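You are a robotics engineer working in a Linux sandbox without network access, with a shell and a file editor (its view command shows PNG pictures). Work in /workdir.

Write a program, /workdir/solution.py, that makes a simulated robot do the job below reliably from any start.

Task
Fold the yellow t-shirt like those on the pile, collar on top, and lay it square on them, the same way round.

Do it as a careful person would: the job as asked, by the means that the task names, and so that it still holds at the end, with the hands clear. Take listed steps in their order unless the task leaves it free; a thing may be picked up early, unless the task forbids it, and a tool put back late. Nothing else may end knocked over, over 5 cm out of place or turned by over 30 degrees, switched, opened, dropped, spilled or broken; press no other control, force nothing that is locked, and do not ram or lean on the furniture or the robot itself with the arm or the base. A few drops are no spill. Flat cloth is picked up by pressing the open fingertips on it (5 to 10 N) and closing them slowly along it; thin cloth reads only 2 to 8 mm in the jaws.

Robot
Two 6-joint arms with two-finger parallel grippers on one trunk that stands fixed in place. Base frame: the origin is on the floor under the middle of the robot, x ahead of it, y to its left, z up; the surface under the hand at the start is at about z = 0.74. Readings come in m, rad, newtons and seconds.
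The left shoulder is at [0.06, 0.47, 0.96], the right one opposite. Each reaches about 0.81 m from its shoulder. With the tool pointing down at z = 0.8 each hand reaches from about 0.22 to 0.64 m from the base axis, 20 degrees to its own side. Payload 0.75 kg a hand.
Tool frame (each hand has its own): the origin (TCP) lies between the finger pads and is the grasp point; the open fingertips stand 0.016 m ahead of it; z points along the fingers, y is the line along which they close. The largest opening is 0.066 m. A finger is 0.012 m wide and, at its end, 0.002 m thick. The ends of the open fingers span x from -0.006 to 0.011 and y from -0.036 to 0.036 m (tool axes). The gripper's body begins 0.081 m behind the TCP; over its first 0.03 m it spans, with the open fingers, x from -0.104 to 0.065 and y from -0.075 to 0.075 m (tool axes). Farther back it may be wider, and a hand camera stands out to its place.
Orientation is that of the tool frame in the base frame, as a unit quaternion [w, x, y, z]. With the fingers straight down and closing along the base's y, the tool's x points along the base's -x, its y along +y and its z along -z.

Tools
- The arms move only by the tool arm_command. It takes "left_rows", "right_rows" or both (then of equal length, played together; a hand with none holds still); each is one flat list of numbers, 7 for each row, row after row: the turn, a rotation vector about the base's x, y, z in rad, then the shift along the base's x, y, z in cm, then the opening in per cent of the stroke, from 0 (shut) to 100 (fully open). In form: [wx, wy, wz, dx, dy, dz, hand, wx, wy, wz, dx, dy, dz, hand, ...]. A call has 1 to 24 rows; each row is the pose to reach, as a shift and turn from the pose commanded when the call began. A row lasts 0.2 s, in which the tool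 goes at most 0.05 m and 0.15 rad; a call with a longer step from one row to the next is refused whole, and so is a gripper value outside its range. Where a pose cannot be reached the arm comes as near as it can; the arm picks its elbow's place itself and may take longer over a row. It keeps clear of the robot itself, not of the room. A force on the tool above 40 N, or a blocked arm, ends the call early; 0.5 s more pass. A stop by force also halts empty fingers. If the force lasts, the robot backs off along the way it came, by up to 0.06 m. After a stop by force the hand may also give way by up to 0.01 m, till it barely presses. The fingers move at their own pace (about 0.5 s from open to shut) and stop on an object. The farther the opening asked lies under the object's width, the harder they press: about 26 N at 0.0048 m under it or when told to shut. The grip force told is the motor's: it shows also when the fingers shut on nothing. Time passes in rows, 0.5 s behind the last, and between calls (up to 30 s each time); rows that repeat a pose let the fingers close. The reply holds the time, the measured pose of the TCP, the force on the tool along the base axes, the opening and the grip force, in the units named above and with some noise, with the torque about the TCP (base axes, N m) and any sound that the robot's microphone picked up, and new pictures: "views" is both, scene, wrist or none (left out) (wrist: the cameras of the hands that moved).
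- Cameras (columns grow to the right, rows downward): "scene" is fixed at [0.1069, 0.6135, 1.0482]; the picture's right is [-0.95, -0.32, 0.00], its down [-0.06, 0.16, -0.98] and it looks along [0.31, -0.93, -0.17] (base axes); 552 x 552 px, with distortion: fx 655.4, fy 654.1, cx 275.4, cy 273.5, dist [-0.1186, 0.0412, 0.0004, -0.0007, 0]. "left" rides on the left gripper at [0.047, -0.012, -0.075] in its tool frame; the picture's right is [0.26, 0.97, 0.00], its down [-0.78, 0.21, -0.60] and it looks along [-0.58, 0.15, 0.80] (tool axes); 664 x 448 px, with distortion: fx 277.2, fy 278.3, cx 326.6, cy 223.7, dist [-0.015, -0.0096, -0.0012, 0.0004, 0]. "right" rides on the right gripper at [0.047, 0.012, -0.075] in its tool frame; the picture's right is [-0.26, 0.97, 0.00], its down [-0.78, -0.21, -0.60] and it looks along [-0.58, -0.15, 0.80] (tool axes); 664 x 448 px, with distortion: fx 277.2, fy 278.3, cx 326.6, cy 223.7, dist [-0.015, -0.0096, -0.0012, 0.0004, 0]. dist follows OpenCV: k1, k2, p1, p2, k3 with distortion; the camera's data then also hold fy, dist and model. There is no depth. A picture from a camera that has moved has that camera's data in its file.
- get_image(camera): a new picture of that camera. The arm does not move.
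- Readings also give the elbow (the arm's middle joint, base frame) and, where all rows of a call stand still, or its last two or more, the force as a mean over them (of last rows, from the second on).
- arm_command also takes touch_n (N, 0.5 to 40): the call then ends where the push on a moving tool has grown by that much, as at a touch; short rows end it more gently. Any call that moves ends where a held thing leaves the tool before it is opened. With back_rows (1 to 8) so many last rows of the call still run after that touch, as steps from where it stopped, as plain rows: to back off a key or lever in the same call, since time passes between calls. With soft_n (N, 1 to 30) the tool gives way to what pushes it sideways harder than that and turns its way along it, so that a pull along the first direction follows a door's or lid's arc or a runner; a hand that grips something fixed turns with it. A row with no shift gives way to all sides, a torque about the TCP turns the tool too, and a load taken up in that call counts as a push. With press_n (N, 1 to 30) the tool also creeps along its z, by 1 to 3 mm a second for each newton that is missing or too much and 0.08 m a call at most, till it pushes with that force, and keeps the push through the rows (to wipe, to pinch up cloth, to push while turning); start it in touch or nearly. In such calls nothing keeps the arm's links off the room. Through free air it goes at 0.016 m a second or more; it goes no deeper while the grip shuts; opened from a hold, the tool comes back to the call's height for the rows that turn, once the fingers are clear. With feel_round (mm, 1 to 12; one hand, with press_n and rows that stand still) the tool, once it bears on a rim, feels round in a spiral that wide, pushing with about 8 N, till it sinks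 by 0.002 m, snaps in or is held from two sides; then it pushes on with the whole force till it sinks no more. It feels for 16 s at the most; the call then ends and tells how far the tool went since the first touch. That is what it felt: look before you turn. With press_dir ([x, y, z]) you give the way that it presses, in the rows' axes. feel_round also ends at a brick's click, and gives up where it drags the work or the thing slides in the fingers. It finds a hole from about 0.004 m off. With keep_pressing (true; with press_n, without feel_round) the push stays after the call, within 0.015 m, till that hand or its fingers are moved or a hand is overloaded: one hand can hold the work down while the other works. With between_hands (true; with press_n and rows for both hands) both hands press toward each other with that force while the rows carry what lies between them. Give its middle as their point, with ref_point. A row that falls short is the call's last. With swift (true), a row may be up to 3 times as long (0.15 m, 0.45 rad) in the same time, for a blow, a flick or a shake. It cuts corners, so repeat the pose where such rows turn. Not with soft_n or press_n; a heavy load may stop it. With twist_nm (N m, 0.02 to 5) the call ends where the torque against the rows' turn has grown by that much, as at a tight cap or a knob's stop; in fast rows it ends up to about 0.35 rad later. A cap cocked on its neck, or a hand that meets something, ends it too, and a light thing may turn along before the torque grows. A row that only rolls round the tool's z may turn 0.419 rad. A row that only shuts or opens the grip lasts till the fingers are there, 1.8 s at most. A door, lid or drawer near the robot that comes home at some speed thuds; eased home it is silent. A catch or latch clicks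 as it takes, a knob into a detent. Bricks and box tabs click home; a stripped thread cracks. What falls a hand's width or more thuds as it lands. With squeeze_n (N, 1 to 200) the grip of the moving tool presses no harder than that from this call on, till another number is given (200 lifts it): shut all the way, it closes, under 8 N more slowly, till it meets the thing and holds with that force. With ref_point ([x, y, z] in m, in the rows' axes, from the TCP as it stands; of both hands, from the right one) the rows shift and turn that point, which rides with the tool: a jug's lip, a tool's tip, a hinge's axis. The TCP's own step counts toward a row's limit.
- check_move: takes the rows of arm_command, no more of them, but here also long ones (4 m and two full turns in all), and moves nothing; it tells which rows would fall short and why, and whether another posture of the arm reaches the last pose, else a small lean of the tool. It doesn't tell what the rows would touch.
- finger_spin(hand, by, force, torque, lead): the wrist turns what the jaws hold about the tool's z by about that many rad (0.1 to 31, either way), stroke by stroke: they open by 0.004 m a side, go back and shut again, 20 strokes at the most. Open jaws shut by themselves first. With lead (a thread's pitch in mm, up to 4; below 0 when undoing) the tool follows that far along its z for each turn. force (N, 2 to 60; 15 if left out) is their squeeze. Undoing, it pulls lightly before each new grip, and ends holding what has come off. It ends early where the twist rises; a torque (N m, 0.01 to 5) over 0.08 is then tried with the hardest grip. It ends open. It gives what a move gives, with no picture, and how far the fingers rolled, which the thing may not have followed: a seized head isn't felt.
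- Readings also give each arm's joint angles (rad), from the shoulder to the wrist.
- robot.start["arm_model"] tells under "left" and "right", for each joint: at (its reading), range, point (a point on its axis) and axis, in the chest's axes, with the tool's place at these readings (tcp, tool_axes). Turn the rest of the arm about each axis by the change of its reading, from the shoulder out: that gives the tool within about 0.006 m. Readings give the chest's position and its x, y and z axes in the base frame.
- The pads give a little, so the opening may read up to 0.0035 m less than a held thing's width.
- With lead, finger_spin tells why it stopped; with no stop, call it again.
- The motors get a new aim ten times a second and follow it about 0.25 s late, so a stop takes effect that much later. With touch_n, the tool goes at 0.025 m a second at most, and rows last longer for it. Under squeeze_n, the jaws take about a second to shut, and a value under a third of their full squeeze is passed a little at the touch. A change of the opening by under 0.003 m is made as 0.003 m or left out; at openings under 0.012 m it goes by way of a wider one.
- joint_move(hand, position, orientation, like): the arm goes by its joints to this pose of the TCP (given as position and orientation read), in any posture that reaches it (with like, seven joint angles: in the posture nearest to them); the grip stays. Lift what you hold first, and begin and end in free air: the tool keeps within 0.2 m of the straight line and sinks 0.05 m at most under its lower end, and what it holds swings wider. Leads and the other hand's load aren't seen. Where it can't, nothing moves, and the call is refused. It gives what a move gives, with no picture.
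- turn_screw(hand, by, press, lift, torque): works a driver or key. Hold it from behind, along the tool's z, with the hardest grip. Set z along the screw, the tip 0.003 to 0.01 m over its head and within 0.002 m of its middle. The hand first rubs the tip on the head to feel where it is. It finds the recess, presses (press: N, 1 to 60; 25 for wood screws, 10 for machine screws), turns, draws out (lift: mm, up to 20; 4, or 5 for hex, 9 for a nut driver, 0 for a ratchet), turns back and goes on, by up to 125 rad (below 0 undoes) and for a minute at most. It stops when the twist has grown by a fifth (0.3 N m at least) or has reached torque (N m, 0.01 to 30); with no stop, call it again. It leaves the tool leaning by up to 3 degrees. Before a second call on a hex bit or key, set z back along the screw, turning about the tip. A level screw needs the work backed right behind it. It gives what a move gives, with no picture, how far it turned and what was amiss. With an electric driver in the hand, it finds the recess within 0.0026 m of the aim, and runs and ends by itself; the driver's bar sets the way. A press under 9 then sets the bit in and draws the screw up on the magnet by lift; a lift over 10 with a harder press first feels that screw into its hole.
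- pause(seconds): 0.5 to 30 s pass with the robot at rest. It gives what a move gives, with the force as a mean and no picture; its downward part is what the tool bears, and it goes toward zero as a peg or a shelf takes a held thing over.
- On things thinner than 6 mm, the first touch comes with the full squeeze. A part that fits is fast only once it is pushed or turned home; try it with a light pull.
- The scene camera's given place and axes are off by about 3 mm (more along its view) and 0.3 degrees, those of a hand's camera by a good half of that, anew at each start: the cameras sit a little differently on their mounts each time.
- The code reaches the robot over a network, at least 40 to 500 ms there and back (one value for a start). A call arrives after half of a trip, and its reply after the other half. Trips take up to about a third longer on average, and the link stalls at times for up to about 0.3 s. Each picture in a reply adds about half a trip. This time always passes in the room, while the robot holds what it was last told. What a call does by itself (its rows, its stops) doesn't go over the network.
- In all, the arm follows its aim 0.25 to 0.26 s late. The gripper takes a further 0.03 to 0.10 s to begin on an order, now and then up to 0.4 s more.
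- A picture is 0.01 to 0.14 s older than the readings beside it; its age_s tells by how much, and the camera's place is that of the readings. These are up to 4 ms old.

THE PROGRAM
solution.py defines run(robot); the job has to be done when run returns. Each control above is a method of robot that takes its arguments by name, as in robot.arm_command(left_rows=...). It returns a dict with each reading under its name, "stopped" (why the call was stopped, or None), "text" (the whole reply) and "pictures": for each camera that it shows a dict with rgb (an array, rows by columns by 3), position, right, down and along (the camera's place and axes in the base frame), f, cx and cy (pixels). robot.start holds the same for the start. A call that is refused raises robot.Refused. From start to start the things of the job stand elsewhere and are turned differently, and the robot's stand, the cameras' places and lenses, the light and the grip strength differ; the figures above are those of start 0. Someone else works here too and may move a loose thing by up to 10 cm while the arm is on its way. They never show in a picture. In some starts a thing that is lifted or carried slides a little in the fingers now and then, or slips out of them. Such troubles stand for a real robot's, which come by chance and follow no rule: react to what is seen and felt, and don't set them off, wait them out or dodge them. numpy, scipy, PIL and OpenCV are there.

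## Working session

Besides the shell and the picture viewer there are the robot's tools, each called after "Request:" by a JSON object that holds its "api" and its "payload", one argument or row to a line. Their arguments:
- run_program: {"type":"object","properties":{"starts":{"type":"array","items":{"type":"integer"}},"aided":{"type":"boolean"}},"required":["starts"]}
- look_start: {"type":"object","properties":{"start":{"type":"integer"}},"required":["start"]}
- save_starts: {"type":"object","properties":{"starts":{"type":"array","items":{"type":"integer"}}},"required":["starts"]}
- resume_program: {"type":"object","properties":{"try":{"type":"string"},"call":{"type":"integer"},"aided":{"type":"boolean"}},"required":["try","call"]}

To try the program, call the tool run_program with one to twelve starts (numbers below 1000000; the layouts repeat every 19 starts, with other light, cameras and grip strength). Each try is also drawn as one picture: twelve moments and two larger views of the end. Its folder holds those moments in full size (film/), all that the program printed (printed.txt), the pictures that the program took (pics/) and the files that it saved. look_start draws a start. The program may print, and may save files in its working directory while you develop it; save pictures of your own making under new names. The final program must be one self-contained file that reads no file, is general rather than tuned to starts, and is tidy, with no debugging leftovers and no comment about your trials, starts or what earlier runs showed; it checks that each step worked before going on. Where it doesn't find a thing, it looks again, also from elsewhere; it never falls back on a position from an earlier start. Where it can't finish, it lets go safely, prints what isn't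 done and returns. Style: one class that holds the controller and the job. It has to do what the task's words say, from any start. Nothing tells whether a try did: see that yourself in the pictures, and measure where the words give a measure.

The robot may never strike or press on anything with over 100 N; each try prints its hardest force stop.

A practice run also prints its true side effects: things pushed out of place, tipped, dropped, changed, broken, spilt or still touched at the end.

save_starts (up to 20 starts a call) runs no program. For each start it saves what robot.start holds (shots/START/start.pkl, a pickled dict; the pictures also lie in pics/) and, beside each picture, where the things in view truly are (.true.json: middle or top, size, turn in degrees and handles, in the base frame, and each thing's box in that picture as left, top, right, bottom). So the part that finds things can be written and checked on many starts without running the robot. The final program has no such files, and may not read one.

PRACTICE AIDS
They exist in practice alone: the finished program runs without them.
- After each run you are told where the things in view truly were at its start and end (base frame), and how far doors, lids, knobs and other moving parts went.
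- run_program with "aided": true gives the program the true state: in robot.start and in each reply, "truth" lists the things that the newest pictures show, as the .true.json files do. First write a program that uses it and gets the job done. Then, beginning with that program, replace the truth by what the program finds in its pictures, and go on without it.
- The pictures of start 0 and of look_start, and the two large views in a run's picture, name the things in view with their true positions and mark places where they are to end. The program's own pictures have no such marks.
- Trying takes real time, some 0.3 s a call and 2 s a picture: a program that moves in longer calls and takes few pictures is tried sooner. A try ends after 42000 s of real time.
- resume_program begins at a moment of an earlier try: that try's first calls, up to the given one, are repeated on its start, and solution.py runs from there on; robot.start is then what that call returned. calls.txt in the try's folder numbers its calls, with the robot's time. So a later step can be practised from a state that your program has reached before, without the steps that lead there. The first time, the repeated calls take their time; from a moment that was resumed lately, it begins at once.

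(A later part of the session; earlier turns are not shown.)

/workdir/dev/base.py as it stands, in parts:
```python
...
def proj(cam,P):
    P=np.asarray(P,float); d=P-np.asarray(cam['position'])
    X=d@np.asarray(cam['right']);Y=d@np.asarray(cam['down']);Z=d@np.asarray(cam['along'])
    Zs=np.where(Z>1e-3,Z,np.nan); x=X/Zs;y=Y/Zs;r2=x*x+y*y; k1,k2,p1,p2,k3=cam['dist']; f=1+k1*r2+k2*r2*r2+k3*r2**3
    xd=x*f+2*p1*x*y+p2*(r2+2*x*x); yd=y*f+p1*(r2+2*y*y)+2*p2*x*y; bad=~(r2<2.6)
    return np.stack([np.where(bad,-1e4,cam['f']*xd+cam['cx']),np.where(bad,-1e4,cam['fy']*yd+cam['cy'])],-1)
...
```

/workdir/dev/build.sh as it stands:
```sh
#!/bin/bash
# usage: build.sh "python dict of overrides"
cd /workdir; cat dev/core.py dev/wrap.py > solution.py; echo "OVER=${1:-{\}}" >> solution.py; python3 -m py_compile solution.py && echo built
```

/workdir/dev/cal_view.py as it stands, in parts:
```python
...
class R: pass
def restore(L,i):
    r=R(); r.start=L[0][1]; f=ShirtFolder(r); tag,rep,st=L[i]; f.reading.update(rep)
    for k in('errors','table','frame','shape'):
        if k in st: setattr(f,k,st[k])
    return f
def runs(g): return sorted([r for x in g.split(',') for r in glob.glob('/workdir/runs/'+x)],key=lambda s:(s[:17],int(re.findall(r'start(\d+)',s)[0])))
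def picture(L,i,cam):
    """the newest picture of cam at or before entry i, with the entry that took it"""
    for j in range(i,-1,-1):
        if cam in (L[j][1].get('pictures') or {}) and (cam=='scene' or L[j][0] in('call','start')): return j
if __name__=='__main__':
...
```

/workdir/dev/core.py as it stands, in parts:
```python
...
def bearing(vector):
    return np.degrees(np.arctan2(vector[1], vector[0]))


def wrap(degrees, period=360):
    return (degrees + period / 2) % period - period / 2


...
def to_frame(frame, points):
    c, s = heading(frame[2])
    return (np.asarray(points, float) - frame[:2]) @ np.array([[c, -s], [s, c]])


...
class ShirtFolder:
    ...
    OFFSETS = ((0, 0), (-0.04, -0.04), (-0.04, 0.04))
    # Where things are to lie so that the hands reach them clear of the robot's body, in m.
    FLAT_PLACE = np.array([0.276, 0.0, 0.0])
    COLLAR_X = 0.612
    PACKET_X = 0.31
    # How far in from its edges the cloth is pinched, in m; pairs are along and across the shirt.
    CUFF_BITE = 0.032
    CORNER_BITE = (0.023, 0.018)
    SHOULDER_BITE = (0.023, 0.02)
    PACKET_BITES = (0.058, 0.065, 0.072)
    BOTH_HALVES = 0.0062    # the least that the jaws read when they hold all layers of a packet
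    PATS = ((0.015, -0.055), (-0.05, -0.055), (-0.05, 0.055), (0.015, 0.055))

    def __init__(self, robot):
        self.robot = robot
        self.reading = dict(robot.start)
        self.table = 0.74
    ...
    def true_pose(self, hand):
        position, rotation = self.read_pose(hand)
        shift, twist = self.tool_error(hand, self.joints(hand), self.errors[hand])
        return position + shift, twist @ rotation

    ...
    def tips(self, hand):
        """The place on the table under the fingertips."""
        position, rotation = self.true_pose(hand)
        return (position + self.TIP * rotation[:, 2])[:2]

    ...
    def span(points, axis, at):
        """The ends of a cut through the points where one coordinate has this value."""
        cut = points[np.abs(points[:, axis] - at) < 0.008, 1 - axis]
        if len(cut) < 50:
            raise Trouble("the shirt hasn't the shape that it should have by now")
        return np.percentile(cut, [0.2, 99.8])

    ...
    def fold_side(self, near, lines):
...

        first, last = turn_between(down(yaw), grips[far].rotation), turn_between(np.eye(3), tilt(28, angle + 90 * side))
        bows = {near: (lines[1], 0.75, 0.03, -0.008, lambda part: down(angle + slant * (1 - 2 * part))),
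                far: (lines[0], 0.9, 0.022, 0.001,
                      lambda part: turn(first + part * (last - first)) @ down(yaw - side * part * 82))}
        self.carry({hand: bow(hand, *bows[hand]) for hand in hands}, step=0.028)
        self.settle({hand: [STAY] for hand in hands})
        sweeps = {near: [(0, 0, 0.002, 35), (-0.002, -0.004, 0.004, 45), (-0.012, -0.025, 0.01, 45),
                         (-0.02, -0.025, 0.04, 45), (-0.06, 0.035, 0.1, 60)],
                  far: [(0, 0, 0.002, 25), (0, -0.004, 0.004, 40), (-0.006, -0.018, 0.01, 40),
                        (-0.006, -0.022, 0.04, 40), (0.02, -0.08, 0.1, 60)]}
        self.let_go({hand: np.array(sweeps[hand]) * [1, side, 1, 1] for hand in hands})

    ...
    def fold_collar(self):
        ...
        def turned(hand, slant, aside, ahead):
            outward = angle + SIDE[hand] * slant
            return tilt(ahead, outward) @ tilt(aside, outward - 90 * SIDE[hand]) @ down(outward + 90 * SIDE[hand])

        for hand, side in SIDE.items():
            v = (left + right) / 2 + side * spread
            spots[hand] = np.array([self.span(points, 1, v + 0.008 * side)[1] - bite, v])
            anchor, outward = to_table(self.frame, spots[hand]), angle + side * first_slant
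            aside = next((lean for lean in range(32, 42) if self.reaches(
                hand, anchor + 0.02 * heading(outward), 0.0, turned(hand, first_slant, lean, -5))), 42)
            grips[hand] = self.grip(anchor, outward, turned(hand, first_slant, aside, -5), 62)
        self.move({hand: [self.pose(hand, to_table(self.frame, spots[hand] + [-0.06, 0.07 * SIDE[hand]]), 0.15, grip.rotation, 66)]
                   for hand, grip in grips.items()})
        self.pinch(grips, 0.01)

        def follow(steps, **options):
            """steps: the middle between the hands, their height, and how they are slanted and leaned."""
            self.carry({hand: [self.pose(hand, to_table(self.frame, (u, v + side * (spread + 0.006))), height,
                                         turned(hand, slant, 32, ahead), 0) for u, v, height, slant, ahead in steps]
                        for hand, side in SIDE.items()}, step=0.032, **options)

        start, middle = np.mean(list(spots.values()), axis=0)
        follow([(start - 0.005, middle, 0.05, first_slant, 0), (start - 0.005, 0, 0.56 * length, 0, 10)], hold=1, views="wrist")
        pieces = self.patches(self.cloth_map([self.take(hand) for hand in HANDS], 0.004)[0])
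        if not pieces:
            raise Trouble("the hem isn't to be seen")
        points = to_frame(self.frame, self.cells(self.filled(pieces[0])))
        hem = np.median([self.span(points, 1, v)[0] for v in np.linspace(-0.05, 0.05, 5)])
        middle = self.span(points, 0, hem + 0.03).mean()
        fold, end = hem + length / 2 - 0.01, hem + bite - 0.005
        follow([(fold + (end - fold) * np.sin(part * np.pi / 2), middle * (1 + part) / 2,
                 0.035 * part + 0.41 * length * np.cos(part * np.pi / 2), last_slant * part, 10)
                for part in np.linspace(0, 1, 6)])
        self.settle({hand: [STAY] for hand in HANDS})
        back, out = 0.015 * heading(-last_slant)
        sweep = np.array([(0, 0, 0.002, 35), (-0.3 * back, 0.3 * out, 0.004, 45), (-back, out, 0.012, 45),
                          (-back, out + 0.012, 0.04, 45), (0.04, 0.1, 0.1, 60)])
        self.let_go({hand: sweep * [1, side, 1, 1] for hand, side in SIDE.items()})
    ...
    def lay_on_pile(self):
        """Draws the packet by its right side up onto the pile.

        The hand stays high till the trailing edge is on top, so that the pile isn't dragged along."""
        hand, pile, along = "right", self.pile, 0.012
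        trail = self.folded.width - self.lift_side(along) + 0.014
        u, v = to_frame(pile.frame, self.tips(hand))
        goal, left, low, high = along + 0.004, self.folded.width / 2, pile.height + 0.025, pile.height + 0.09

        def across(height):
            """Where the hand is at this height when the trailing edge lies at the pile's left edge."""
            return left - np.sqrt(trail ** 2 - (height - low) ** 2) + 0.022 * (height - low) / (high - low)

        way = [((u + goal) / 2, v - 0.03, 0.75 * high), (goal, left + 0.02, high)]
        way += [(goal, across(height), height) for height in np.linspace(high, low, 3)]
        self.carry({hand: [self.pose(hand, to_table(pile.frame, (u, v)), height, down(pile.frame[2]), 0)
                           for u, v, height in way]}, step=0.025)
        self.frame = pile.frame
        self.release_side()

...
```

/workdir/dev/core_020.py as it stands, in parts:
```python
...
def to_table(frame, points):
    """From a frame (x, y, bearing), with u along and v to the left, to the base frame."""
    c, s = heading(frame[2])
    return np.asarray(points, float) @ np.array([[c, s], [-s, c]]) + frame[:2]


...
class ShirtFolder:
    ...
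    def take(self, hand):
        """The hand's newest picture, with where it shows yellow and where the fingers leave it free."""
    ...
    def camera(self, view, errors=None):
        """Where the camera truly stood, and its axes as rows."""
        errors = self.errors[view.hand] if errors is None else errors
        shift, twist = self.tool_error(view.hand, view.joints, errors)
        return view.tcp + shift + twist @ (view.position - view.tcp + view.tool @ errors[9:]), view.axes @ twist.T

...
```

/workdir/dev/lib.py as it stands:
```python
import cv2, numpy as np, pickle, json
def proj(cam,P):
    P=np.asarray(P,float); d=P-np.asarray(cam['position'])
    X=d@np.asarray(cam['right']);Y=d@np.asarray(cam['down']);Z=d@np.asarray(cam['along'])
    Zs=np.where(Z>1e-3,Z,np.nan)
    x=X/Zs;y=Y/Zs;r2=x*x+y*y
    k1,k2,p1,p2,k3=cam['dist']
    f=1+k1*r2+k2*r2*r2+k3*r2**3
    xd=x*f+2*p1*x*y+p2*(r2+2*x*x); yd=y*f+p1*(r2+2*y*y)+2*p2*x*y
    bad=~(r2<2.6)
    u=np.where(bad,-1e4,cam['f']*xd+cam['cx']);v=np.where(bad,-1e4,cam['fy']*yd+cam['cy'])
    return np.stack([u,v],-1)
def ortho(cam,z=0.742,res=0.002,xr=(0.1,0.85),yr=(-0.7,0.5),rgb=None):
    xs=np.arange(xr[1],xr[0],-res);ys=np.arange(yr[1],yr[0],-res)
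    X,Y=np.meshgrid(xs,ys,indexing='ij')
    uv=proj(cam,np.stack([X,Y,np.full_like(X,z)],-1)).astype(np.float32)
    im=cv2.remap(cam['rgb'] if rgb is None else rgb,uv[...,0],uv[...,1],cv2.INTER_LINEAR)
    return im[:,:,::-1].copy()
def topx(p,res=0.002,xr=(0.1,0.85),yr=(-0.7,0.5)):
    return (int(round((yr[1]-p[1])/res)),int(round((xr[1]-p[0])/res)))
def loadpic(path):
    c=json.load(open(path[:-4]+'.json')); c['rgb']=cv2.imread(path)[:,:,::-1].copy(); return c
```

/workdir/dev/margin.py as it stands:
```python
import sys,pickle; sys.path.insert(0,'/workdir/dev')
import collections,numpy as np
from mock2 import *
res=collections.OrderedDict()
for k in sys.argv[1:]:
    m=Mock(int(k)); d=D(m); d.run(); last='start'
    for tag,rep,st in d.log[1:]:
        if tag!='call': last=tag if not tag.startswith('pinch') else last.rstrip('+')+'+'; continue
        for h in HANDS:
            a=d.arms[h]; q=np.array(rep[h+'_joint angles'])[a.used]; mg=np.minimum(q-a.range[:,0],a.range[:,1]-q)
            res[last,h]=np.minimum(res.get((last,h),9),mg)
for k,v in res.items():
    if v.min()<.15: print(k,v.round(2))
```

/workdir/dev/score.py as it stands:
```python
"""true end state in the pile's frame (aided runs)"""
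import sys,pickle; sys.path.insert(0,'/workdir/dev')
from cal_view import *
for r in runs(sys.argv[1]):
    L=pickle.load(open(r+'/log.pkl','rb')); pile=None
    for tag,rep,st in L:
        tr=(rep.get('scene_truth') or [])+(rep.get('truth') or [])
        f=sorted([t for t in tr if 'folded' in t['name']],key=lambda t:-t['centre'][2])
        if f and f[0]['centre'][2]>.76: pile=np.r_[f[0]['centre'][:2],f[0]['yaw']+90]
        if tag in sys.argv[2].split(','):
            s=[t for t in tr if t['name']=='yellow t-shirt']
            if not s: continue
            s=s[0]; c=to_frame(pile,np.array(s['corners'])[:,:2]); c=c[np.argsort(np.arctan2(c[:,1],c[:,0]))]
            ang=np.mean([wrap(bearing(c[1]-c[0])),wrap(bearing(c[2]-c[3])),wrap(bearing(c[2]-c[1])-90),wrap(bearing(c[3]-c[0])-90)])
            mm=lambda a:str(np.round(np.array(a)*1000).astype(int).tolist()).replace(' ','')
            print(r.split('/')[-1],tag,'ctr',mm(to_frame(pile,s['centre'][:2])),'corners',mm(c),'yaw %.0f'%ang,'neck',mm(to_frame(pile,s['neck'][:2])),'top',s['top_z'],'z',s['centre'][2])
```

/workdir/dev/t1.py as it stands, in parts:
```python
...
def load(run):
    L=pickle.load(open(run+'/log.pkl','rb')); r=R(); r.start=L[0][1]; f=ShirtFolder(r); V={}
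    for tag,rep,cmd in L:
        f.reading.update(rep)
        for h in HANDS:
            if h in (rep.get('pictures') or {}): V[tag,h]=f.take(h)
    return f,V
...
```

```bash
cd /workdir; for d in runs/022_*; do echo "== $(basename $d)"; grep -E "^(pinch|lay1|spun|sq|packet|withdraw|hung|pat)" $d/notes.txt | cut -c1-130 | sed 's/ None//; s/ t=[0-9]*//; s/^\(pat[0-9]*\) \[[^]]*\]/\1/' | tr '\n' ';'; echo; done; OMP_NUM_THREADS=1 python3 dev/score.py '022_*' sq1,end; OMP_NUM_THREADS=1 python3 dev/cal_view.py '022_*' 240 sq1:right:pile:.055 sq2:right:pile:.055 /3
```

```text
== 022_start57
pinch1 [0.0042,0.0015];pinch2 [0.0042,0.0027];pinch3 [0.0027,0.0033];hung [0.0027,0.003];packet [0.4,-0.006,182.112,0.211,0.199];spun [0.365,-0.168,-2.754,0.212,0.192] [0.366,-0.438,1.524];pinch4 [0.0096];lay1 [0.0093];sq1 [0.008,-0.002,1.0];pat [0.819,0.794];pat2 [0.818,0.794];pat3 [0.818,0.794];pat4 [0.818,0.793];sq2 [0.006,-0.002,0.0];
== 022_start58
pinch1 [0.0045,0.0032];pinch2 [0.0051,0.0022];pinch3 [0.0032,0.0026];hung [0.0029,0.0022];packet [0.409,-0.001,181.147,0.209,0.21];spun [0.312,-0.203,22.592,0.211,0.196] [0.426,-0.447,25.311];pinch4 [0.008];lay1 [0.0077];sq1 [0.008,0.002,3.0];pat [0.826,0.795];pat2 [0.819,0.794];pat3 [0.819,0.794];pat4 [0.819,0.794];sq2 [0.008,0.002,2.0];
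== 022_start59
pinch1 [0.0044,0.0026];pinch2 [0.0036,0.0029];pinch3 [0.0031,0.0052];hung [0.0029,0.0026];packet [0.401,-0.002,179.962,0.216,0.206];spun [0.32,-0.1,6.654,0.221,0.195] [0.322,-0.367,4.781];pinch4 [0.0091];lay1 [0.0083];sq1 [-0.002,0.008,8.0];pat [0.818,0.795];pat2 [0.818,0.795];pat3 [0.816,0.794];pat4 [0.816,0.794];sq2 [-0.002,0.006,7.0];
== 022_start60
pinch1 [0.0046,0.002];pinch2 [0.0043,0.004];pinch3 [0.0036,0.005];hung [0.003,0.0026];packet [0.398,-0.007,177.334,0.208,0.202];spun [0.426,-0.158,-12.051,0.208,0.196] [0.391,-0.423,-8.464];pinch4 [0.0083];lay1 [0.0079];sq1 [0.02,0.0,-7.0];pat [0.822,0.795];pat2 [0.819,0.795];pat3 [0.819,0.795];pat4 [0.819,0.794];sq2 [0.018,0.0,-8.0];
== 022_start61
pinch1 [0.0034,0.0015];pinch2 [0.0047,0.0031];pinch3 [0.0031,0.0031];hung [0.0015,0.0031];packet [0.399,-0.017,179.365,0.209,0.205];spun [0.342,-0.191,3.192,0.207,0.201] [0.354,-0.46,3.029];pinch4 [0.0077];lay1 [0.0077];sq1 [0.008,0.004,-2.0];pat [0.829,0.795];pat2 [0.827,0.794];pat3 [0.827,0.794];pat4 [0.827,0.794];sq2 [0.008,0.004,-1.0];
== 022_start63
pinch1 [0.0036,0.0018];pinch2 [0.004,0.0036];pinch3 [0.004,0.0032];hung [0.0032,0.003];packet [0.392,-0.002,181.91,0.215,0.195];spun [0.399,-0.133,0.565,0.213,0.191] [0.41,-0.398,3.182];pinch4 [0.0124];lay1 [0.0122];sq1 [0.008,-0.002,0.0];pat [0.819,0.795];pat2 [0.817,0.795];pat3 [0.817,0.794];pat4 [0.817,0.794];sq2 [0.006,-0.004,-1.0];
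== 022_start65
pinch1 [0.0046,0.0024];pinch2 [0.0035,0.0035];pinch3 [0.0032,0.0032];hung [0.0028,0.0028];packet [0.393,-0.0,180.808,0.208,0.2];spun [0.444,-0.186,-27.44,0.214,0.198] [0.343,-0.434,-22.481];pinch4 [0.008];lay1 [0.0073];sq1 [0.006,-0.006,0.0];pat [0.822,0.796];pat2 [0.822,0.795];pat3 [0.818,0.794];pat4 [0.817,0.794];sq2 [0.002,-0.01,-1.0];
== 022_start66
pinch1 [0.0037,0.0019];pinch2 [0.0047,0.0031];pinch3 [0.0025,0.004];hung [0.0025,0.0037];packet [0.394,-0.008,184.11,0.213,0.206];spun [0.37,-0.165,7.883,0.21,0.194] [0.423,-0.431,12.23];pinch4 [0.009];lay1 [0.0084];sq1 [0.008,0.004,0.0];pat [0.824,0.794];pat2 [0.818,0.794];pat3 [0.817,0.794];pat4 [0.817,0.793];sq2 [0.008,0.002,0.0];
== 022_start67
pinch1 [0.0049,0.0014];pinch2 [0.0053,0.0024];pinch3 [0.0046,0.0028];hung [0.0021,0.0028];packet [0.407,-0.007,184.69,0.213,0.202];spun [0.319,-0.172,20.143,0.215,0.197] [0.382,-0.441,24.046];pinch4 [0.0077];lay1 [0.0073];sq1 [0.008,-0.004,3.0];pat [0.824,0.795];pat2 [0.817,0.795];pat3 [0.817,0.794];pat4 [0.817,0.794];sq2 [0.006,-0.004,2.0];
== 022_start69
pinch1 [0.0051,0.0026];pinch2 [0.005,0.0039];pinch3 [0.0032,0.0023];hung [0.0031,0.002];packet [0.396,-0.007,184.607,0.216,0.212];spun [0.41,-0.157,-3.98,0.211,0.199] [0.404,-0.433,-2.248];pinch4 [0.0081];lay1 [0.0075];sq1 [0.01,0.006,-1.0];pat [0.82,0.794];pat2 [0.816,0.794];pat3 [0.816,0.793];pat4 [0.816,0.793];sq2 [0.01,0.006,-1.0];
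== 022_start71
pinch1 [0.0049,0.0023];pinch2 [0.0046,0.0034];pinch3 [0.0053,0.003];hung [0.0027,0.0027];packet [0.391,0.006,183.548,0.216,0.196];spun [0.313,-0.165,28.436,0.217,0.187] [0.386,-0.427,17.913];pinch4 [0.0087];lay1 [0.0084];sq1 [0.01,0.006,-5.0];pat [0.821,0.795];pat2 [0.818,0.794];pat3 [0.816,0.794];pat4 [0.816,0.794];sq2 [0.012,0.006,-6.0];
== 022_start73
pinch1 [0.0038,0.002];pinch2 [0.0042,0.0036];pinch3 [0.0038,0.0026];hung [0.0032,0.0023];packet [0.385,-0.008,185.231,0.213,0.211];spun [0.409,-0.128,-2.79,0.212,0.199] [0.399,-0.407,-2.864];pinch4 [0.0088];lay1 [0.0082];sq1 [0.006,-0.002,4.0];pat [0.82,0.795];pat2 [0.817,0.794];pat3 [0.817,0.794];pat4 [0.817,0.794];sq2 [0.004,-0.004,3.0];
022_start57 sq1 ctr [-4,-2] corners [[-85,-95],[99,-90],[90,99],[-107,88]] yaw 4 neck [102,-5] top 0.829 z 0.795
022_start57 end ctr [-5,-2] corners [[-89,-95],[99,-92],[90,99],[-107,89]] yaw 3 neck [102,-5] top 0.818 z 0.793
022_start58 sq1 ctr [-3,0] corners [[-71,-97],[95,-90],[91,110],[-105,85]] yaw 5 neck [95,-5] top 0.836 z 0.797
022_start58 end ctr [-4,0] corners [[-76,-96],[95,-93],[91,109],[-107,86]] yaw 5 neck [96,-5] top 0.819 z 0.794
022_start59 sq1 ctr [-9,0] corners [[-91,-106],[95,-81],[80,108],[-112,81]] yaw 7 neck [99,4] top 0.826 z 0.796
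022_start59 end ctr [-9,-1] corners [[-95,-105],[96,-82],[80,108],[-112,81]] yaw 6 neck [99,6] top 0.816 z 0.794
022_start60 sq1 ctr [4,3] corners [[-92,-76],[89,-101],[118,79],[-76,107]] yaw -8 neck [110,-16] top 0.824 z 0.796
022_start60 end ctr [3,2] corners [[-94,-77],[86,-107],[117,79],[-76,108]] yaw -8 neck [110,-17] top 0.819 z 0.794
022_start61 sq1 ctr [-6,3] corners [[-87,-81],[89,-84],[95,106],[-101,96]] yaw 1 neck [104,3] top 0.829 z 0.795
022_start61 end ctr [-7,3] corners [[-89,-80],[88,-83],[95,105],[-102,96]] yaw 1 neck [104,3] top 0.827 z 0.794
022_start63 sq1 ctr [-1,-4] corners [[-94,-93],[95,-92],[100,91],[-95,90]] yaw -0 neck [107,-12] top 0.826 z 0.796
022_start63 end ctr [-2,-5] corners [[-95,-93],[95,-95],[100,91],[-95,89]] yaw -0 neck [107,-10] top 0.817 z 0.794
022_start65 sq1 ctr [-6,-2] corners [[-83,-99],[99,-94],[90,95],[-104,84]] yaw 4 neck [100,-10] top 0.828 z 0.797
022_start65 end ctr [-6,-3] corners [[-89,-100],[98,-98],[90,96],[-104,84]] yaw 3 neck [100,-10] top 0.817 z 0.794
022_start66 sq1 ctr [-3,4] corners [[-86,-87],[101,-95],[86,108],[-109,88]] yaw 4 neck [107,1] top 0.825 z 0.795
022_start66 end ctr [-3,4] corners [[-89,-86],[102,-95],[86,108],[-110,88]] yaw 4 neck [107,1] top 0.817 z 0.793
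022_start67 sq1 ctr [-5,-9] corners [[-87,-103],[105,-89],[92,98],[-103,84]] yaw 4 neck [106,-6] top 0.833 z 0.797
022_start67 end ctr [-7,-9] corners [[-93,-102],[103,-90],[92,97],[-104,85]] yaw 3 neck [106,-4] top 0.817 z 0.794
022_start69 sq1 ctr [-4,6] corners [[-88,-93],[101,-92],[94,106],[-103,96]] yaw 2 neck [105,-5] top 0.826 z 0.795
022_start69 end ctr [-4,6] corners [[-91,-93],[99,-91],[94,107],[-104,97]] yaw 2 neck [105,-3] top 0.816 z 0.793
022_start71 sq1 ctr [0,3] corners [[-87,-81],[96,-91],[92,108],[-90,101]] yaw 0 neck [105,-14] top 0.83 z 0.796
022_start71 end ctr [-1,4] corners [[-90,-82],[92,-99],[92,108],[-91,103]] yaw -1 neck [107,-13] top 0.816 z 0.794
022_start73 sq1 ctr [-6,-4] corners [[-84,-104],[105,-95],[83,104],[-110,80]] yaw 6 neck [101,-5] top 0.833 z 0.796
022_start73 end ctr [-8,-3] corners [[-91,-104],[101,-96],[84,105],[-111,81]] yaw 5 neck [101,-5] top 0.817 z 0.794
```

View /workdir/dev/s.png

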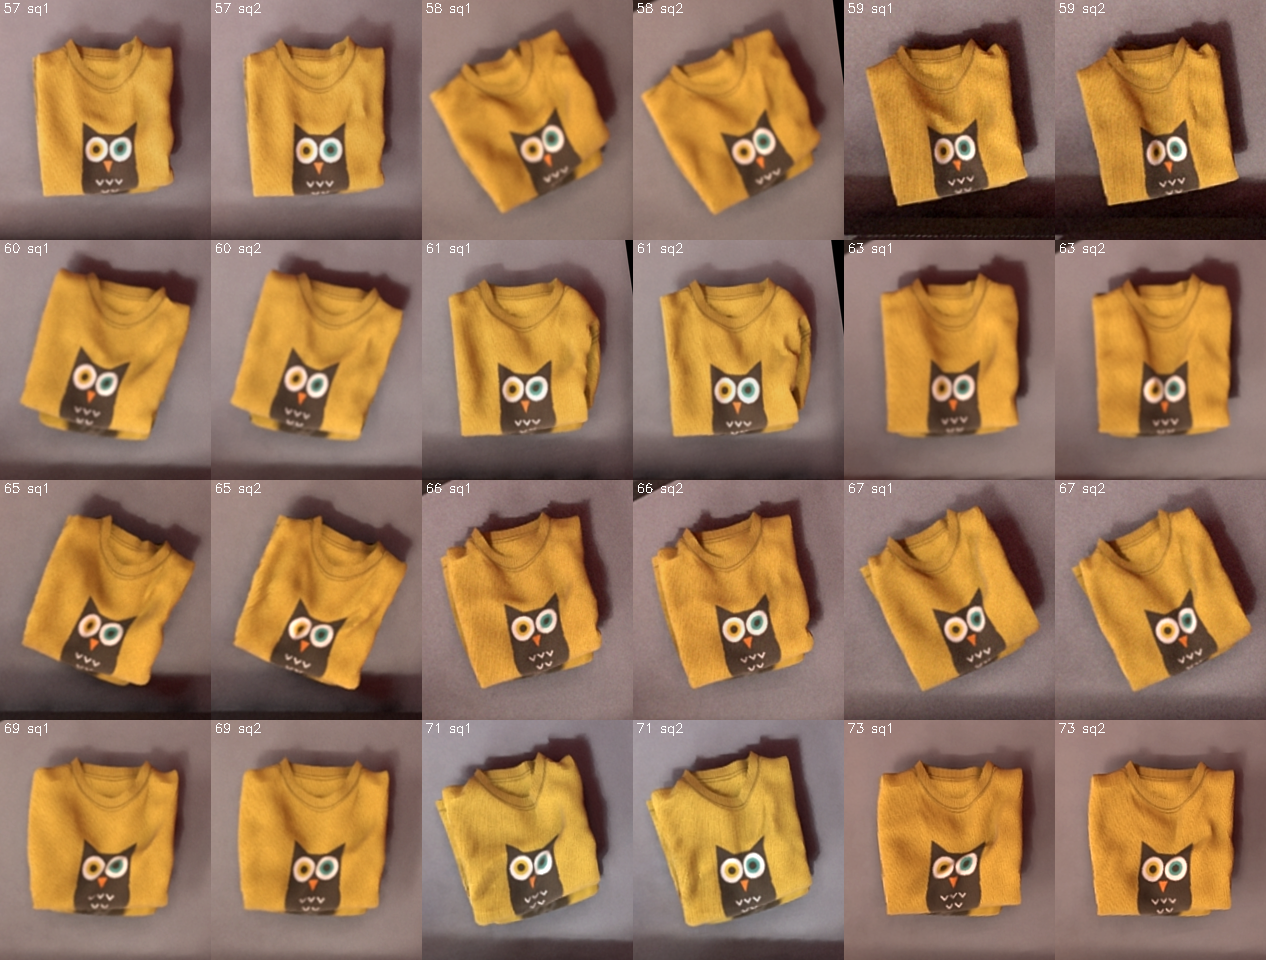

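```bash
cd /workdir && cat > dev/t12.py <<'E'
import sys,pickle; sys.path.insert(0,'/workdir/dev')
from cal_view import *
def shirt(rep):
    s=[t for t in (rep.get('scene_truth') or [])+(rep.get('truth') or []) if t['name']=='yellow t-shirt']; return s[0] if s else None
def own(s,rough):
    F=np.r_[s['centre'][:2],rough]; c=to_frame(F,np.array(s['corners'])[:,:2]); c=c[np.argsort(np.arctan2(c[:,1],c[:,0]))]
    F[2]+=np.mean([wrap(bearing(c[1]-c[0])),wrap(bearing(c[2]-c[3])),wrap(bearing(c[2]-c[1])-90),wrap(bearing(c[3]-c[0])-90)]); return F
rows=[]
for r in runs(sys.argv[1]):
    L=pickle.load(open(r+'/log.pkl','rb')); T={}
    for i,(tag,rep,st) in enumerate(L): T.setdefault(tag,i)
    out=[]
    for tag in('packet','spun','end'):
        rep,st=L[T[tag]][1:]; s=shirt(rep); F=own(s,st['frame'][2]); hem=to_frame(F,np.array(s['own_corners'])[:2,:2]).mean(0); nk=to_frame(F,s['neck'][:2]); out+=[(nk[1]-hem[1])*1e3,nk[1]*1e3]
        if tag=='spun': Fs=F; Fv=st['frame']; P=st['pile']['frame']
    i=[i for i,x in enumerate(L) if x[0].startswith('pinch')][-1]; g=restore(L,i); tip=to_frame(Fs,g.tips('right')); R=g.true_pose('right')[1]
    i=[i for i,x in enumerate(L) if x[0].startswith('lay')][-1]; g=restore(L,i); tip2=to_frame(P,g.tips('right')); R2=g.true_pose('right')[1]
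    row=[*out,*(tip*1e3),wrap(Fs[2]-Fv[2]),wrap(Fs[2]-P[2]),to_frame(P,Fs[:2])[0]*1e3,wrap(bearing(R[:2,1])-90-Fs[2]),wrap(bearing(R2[:2,1])-90-P[2]),*(tip2*1e3),wrap(F[2]-P[2]),*(to_frame(P,F[:2])*1e3)]
    rows.append(row); print(r.split('/')[-1].ljust(12),' '.join('%5.0f'%x for x in row))
print(' '*12,' '.join(x.rjust(5) for x in 'shP nkP shS nkS shE nkE gripU gripV t-v t-p stU gYaw eYaw endU endV YAW U V'.split()))
a=np.array(rows); print('mean'.ljust(12),' '.join('%5.1f'%x for x in a.mean(0))); print('sd'.ljust(12),' '.join('%5.1f'%x for x in a.std(0)))
print('r(yaw)'.ljust(12),' '.join('%5.2f'%np.corrcoef(a[:,k],a[:,-3])[0,1] for k in range(a.shape[1])))
E
OMP_NUM_THREADS=1 python3 dev/t12.py '022_*,021_start38,021_start43,021_start48,021_start55'; OMP_NUM_THREADS=1 python3 dev/cal_view.py '022_start61,022_start60,022_start59,022_start71' 300 back:left:.2,.7,-.15,.13 packet:right:.26,.55,-.145,.125:.02 hung:left hung:right /1
```

```text
021_start38      2     1     2     1     1    -3    25   -43     1     6    -6    -2     0    17   -54     3    -4    -0
021_start43     -2    -1    -1    -2    -3    -8    29   -43     2    12   -14    -3     1    18   -53     1    -4     2
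021_start48     -4     0    -3     1    -6    -4    24   -45    -0    10    37    -0     1    13   -51     2    -7     2
021_start55     -9    -7    -8    -7   -10   -12    32   -44     1     6   -15    -1     1    18   -54     5    -9    -4
022_start57     -1    -5    -1    -6    -9    -9    26   -41     2    -2    -3    -2    -0    17   -50     3    -6    -0
022_start58    -11    -7   -12   -10   -16   -13    17   -47     1    -2    -5    -1     0     8   -49     4    -0     4
022_start59     -8    -6   -10    -7    -8    -4    22   -42    -0     1    16     0     0    17   -51     7    -5    -1
022_start60     18    -0    16    -2    17    -4    26   -43     1    -3   -13    -1    -0    15   -55    -9     2     3
022_start61    -19     3   -21    -1   -23    -3    27   -49     3     3   -11    -4    -0    17   -54     1    -7     4
022_start63     -5    -4    -8    -8    -5    -4    26   -42     0    -2    -5    -0     1    17   -52    -1    -2    -3
022_start65    -15    -9   -17   -12   -18   -12    23   -45     4    -1   -10    -5     0    17   -54     2    -4    -2
022_start66    -19    -8   -16    -8   -19   -10    24   -46     3    -1    -6    -4     0    16   -49     3    -6     6
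022_start67     -6     4    -7     1    -7    -1    29   -42     1    -3    39    -2    -0    17   -53     2   -10    -5
022_start69      2    -5     2    -5   -11   -14    23   -40     1    -1   -10    -2    -0    16   -53     2     0     7
022_start71     -0    -4    -2    -5   -10   -16    26   -39    -1     9     1     1     1    18   -44    -2    -4     8
022_start73     -6    -2    -5    -5   -11   -11    24   -43     2     2   -12    -2     0    16   -54     5    -5     0
               shP   nkP   shS   nkS   shE   nkE gripU gripV   t-v   t-p   stU  gYaw  eYaw  endU  endV   YAW     U     V
mean          -5.2  -3.1  -5.7  -4.7  -8.7  -7.9  25.2 -43.5   1.2   2.1  -0.9  -1.8   0.2  16.0 -51.9   1.8  -4.4   1.3
sd             8.8   3.9   8.6   4.0   9.0   4.5   3.3   2.5   1.4   4.9  16.5   1.5   0.4   2.4   2.6   3.4   3.1   3.8
r(yaw)       -0.65 -0.29 -0.60 -0.23 -0.60 -0.16 -0.21 -0.14  0.15  0.09  0.16 -0.13  0.12 -0.08  0.06  1.00 -0.52 -0.24
```

View /workdir/dev/s.png

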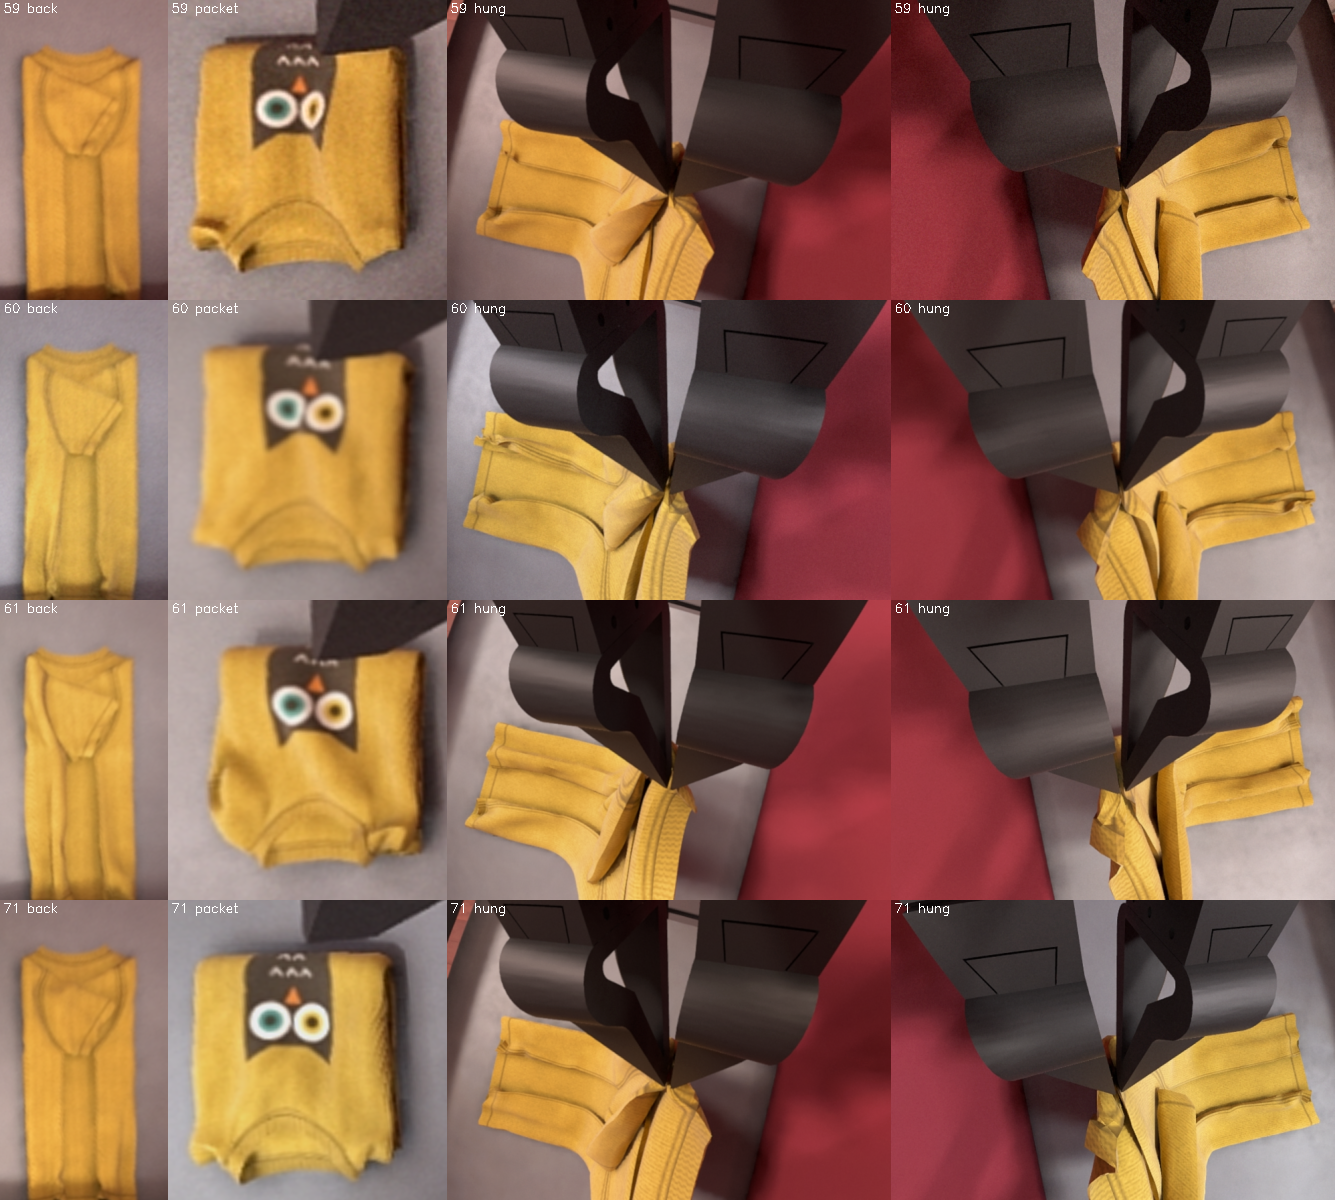

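```bash
cd /workdir && OMP_NUM_THREADS=1 python3 - <<'E'
import sys,pickle; sys.path.insert(0,'/workdir/dev')
from cal_view import *
R=[]
for r in runs('019_*,020_*,021_*,022_*'):
    t=open(r+'/notes.txt').read(); h=re.findall(r'hung t=\d+ (\[.*?\])',t)
    if not h: continue
    p=[eval(x) for x in re.findall(r'pinch\d+ t=\d+ (\[.*?\])',t[:t.index('hung')])][-1]; h=eval(h[0]); R.append((min(h),r,p,h))
R.sort(); H=230; ims=[]
for _,r,p,h in R[:24]:
    L=pickle.load(open(r+'/log.pkl','rb')); i=[i for i,x in enumerate(L) if x[0]=='packet'][0]; F=L[i][2]['frame']; cam='right'
    j=picture(L,i,cam); c=dict(L[j][1]['pictures'][cam]); f=restore(L,j); f.errors=L[i][2]['errors']
    pos,ax=f.camera(f.take(cam)); c.update(position=pos,right=ax[0],down=ax[1],along=ax[2])
    U,V=np.meshgrid(np.linspace(.135,-.135,2*H),np.linspace(.125,-.125,2*213),indexing='ij'); P=to_table(F,np.stack([U,V],-1))
    uv=proj(c,np.concatenate([P,np.full(U.shape+(1,),.755)],-1)).astype(np.float32); im=cv2.remap(c['rgb'],uv[...,0],uv[...,1],cv2.INTER_CUBIC)
    im=cv2.resize(im[...,::-1],(213,H),interpolation=cv2.INTER_AREA); im=np.clip(im*min(2.2,235/max(np.percentile(im[...,2],97),1)),0,255).astype(np.uint8)
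    cv2.putText(im,r[-11:].split('/')[-1].replace('start','')+' R%.1f L%.1f'%(h[1]*1e3,h[0]*1e3),(3,12),0,.42,(255,255,255)); ims.append(im)
cv2.imwrite('dev/s.png',np.vstack([np.hstack(ims[i:i+6]) for i in range(0,24,6)])); print(len(R),[round(x[0]*1e3,1) for x in R])
E
grep -n "sh_" dev/core_01[5-7].py dev/core_020.py | grep "dict\|sh_in=" | cut -c1-200; cat dev/t11.py
```

```text
48 [0.9, 1.4, 1.5, 1.6, 1.8, 1.9, 1.9, 1.9, 2.0, 2.0, 2.0, 2.0, 2.0, 2.1, 2.1, 2.1, 2.2, 2.2, 2.2, 2.2, 2.2, 2.2, 2.3, 2.3, 2.4, 2.4, 2.5, 2.5, 2.6, 2.6, 2.6, 2.6, 2.6, 2.6, 2.7, 2.7, 2.7, 2.7, 2.8, 2.9, 2.9, 3.0, 3.0, 3.0, 3.1, 3.2, 3.6, 3.7]
dev/core_016.py:93:             collar_x=0.635, sh_in=0.022, sh_bite=0.026, sh_dir=30, sh_cam=1, sh_tilt=5, sh_gap=66, sh_taut=0.004, sh_back=0.025, sh_lift=0.24,
dev/core_017.py:105:             sh_in=0.02, sh_bite=0.023, sh_gap=62, sh_dir=30, sh_mirror=15, sh_taut=0.006, sh_over=-0.005,
dev/core_020.py:106:             sh_in=0.02, sh_bite=0.023, sh_gap=62, sh_dir=30, sh_mirror=15, sh_taut=0.006, sh_over=-0.005,
import sys,pickle; sys.path.insert(0,'/workdir/dev')
from cal_view import *
mm=lambda a:str(np.round(np.array(a)*1000).astype(int).tolist()).replace(' ','')
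for r in runs(sys.argv[1]):
    L=pickle.load(open(r+'/log.pkl','rb')); i0=[i for i,x in enumerate(L) if x[0]=='back']
    if not i0: continue
    i0=i0[0]; F=L[i0][2]['frame']; out={h:[] for h in HANDS}
    for i in range(i0+1,len(L)):
        if L[i][0].startswith('pinch'): break
        g=restore(L,i)
        for h in HANDS:
            p,R=g.true_pose(h); w=g.reading[h+'_grip_width']; tips=[p+.016*R[:,2]+s*R[:,1]*w/2 for s in(-1,1)]; tips.sort(key=lambda t:t[0])
            out[h].append(' '.join(mm(np.r_[to_frame(F,t[:2]),t[2]-g.table]) for t in tips)+' F%.0f'%g.reading[h+'_contact_force'][2]+' w%.1f'%(w*1000)+' ln%.0f'%np.degrees(np.arccos(-R[2,2])))
    tr=[t for t in L[i0][1]['truth'] if t['name']=='yellow t-shirt'][0]; c=to_frame(F,np.array(tr['corners'])[:,:2]); c=c[c[:,0]>0]; c=c[np.argsort(-c[:,1])]
    for h,cc in zip(HANDS,c): print(r.split('start')[-1],h[0],mm(cc),' | '.join(out[h][-2:]))
```

View /workdir/dev/s.png

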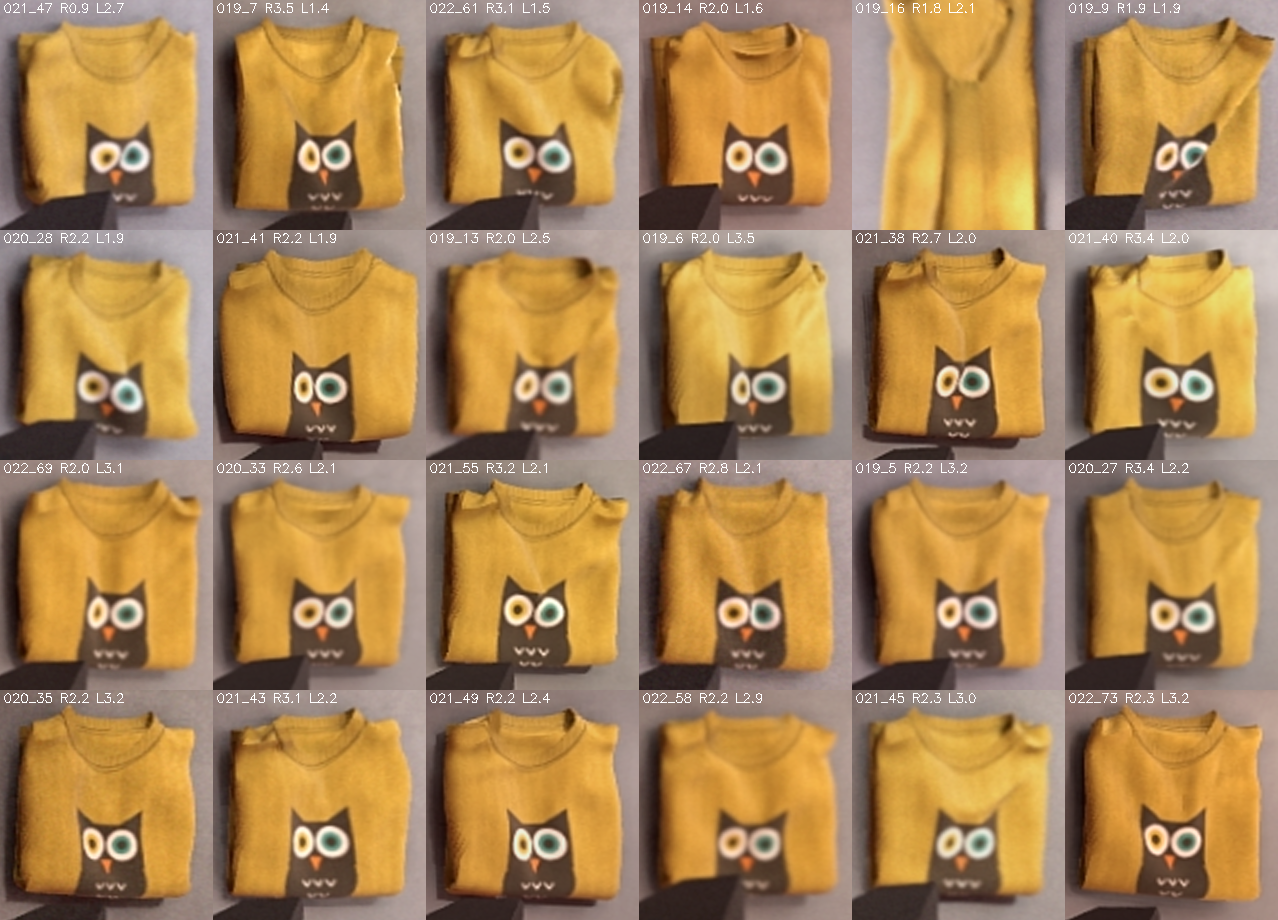

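```bash
cd /workdir && python3 - <<'E'
s=open('dev/core.py').read()
def rep(a,b,n=1):
    global s
    assert s.count(a)==n,(s.count(a),a)
    s=s.replace(a,b)
rep("SHOULDER_BITE = (0.023, 0.02)","SHOULDER_BITE = (0.027, 0.02)")
rep("turned(hand, first_slant, aside, -5), 62)","turned(hand, first_slant, aside, -5), 100 * (bite + 0.018) / self.STROKE)")
rep("grip.rotation, 66)]","grip.rotation, 70)]")
rep("        middle = self.span(points, 0, hem + 0.03).mean()\n","        middle = self.span(points, 0, hem + 0.03).mean() - self.CREEP\n")
rep("    PATS = ","    CREEP = 0.005           # how far a packet's upper half creeps over the lower one when it is drawn along\n    PATS = ")
rep("(-0.06, 0.035, 0.1, 60)]","(-0.05, -0.01, 0.11, 60)]")
rep('hand, pile, along = "right", self.pile, 0.012','hand, pile, along = "right", self.pile, 0.014')
open('dev/core.py','w').write(s)
E
dev/build.sh "{**{k:dict(SHOULDER_BITE=(.031,.02)) for k in (5,7,11,13)},**{k:dict(SHOULDER_BITE=(.027,.016)) for k in (15,17,18,3)}}" && (OMP_NUM_THREADS=1 timeout 500 python3 dev/margin.py 8 5 2>&1 | tail -30 > /tmp/m1.txt & OMP_NUM_THREADS=1 timeout 500 python3 dev/margin.py 17 2>&1 | tail -30 > /tmp/m2.txt; wait; cat /tmp/m1.txt /tmp/m2.txt | cut -c1-160); cp dev/core.py dev/core_023.py
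```

```text
built
The shirt lies folded on the pile.
The shirt lies folded on the pile.
('cal', 'left') [2.39 0.11 0.77 2.29 0.21 2.32]
('cal', 'right') [2.47 0.1  0.75 2.3  0.21 2.43]
('slid', 'left') [1.77 0.1  0.75 2.85 0.78 2.62]
('slid', 'right') [2.58 0.13 0.74 2.99 0.78 2.  ]
('slid+', 'right') [2.27 0.14 0.77 2.31 0.22 2.8 ]
('side1', 'left') [2.54 0.13 0.75 2.97 0.82 1.96]
('side1', 'right') [1.78 0.11 0.74 2.91 0.73 2.67]
('side1+', 'left') [2.24 0.12 0.74 2.3  0.23 2.52]
The shirt lies folded on the pile.
('cal', 'left') [2.39 0.11 0.77 2.29 0.21 2.32]
('cal', 'right') [2.47 0.12 0.78 2.3  0.21 2.43]
('slid', 'left') [1.77 0.1  0.75 2.85 0.78 2.62]
('slid', 'right') [2.58 0.14 0.74 2.99 0.78 2.  ]
('slid+', 'right') [2.27 0.14 0.77 2.31 0.22 2.8 ]
('side1', 'left') [2.54 0.13 0.75 2.97 0.82 1.96]
('side1', 'right') [1.78 0.11 0.74 2.91 0.73 2.67]
('side1+', 'left') [2.24 0.13 0.77 2.3  0.23 2.52]
```

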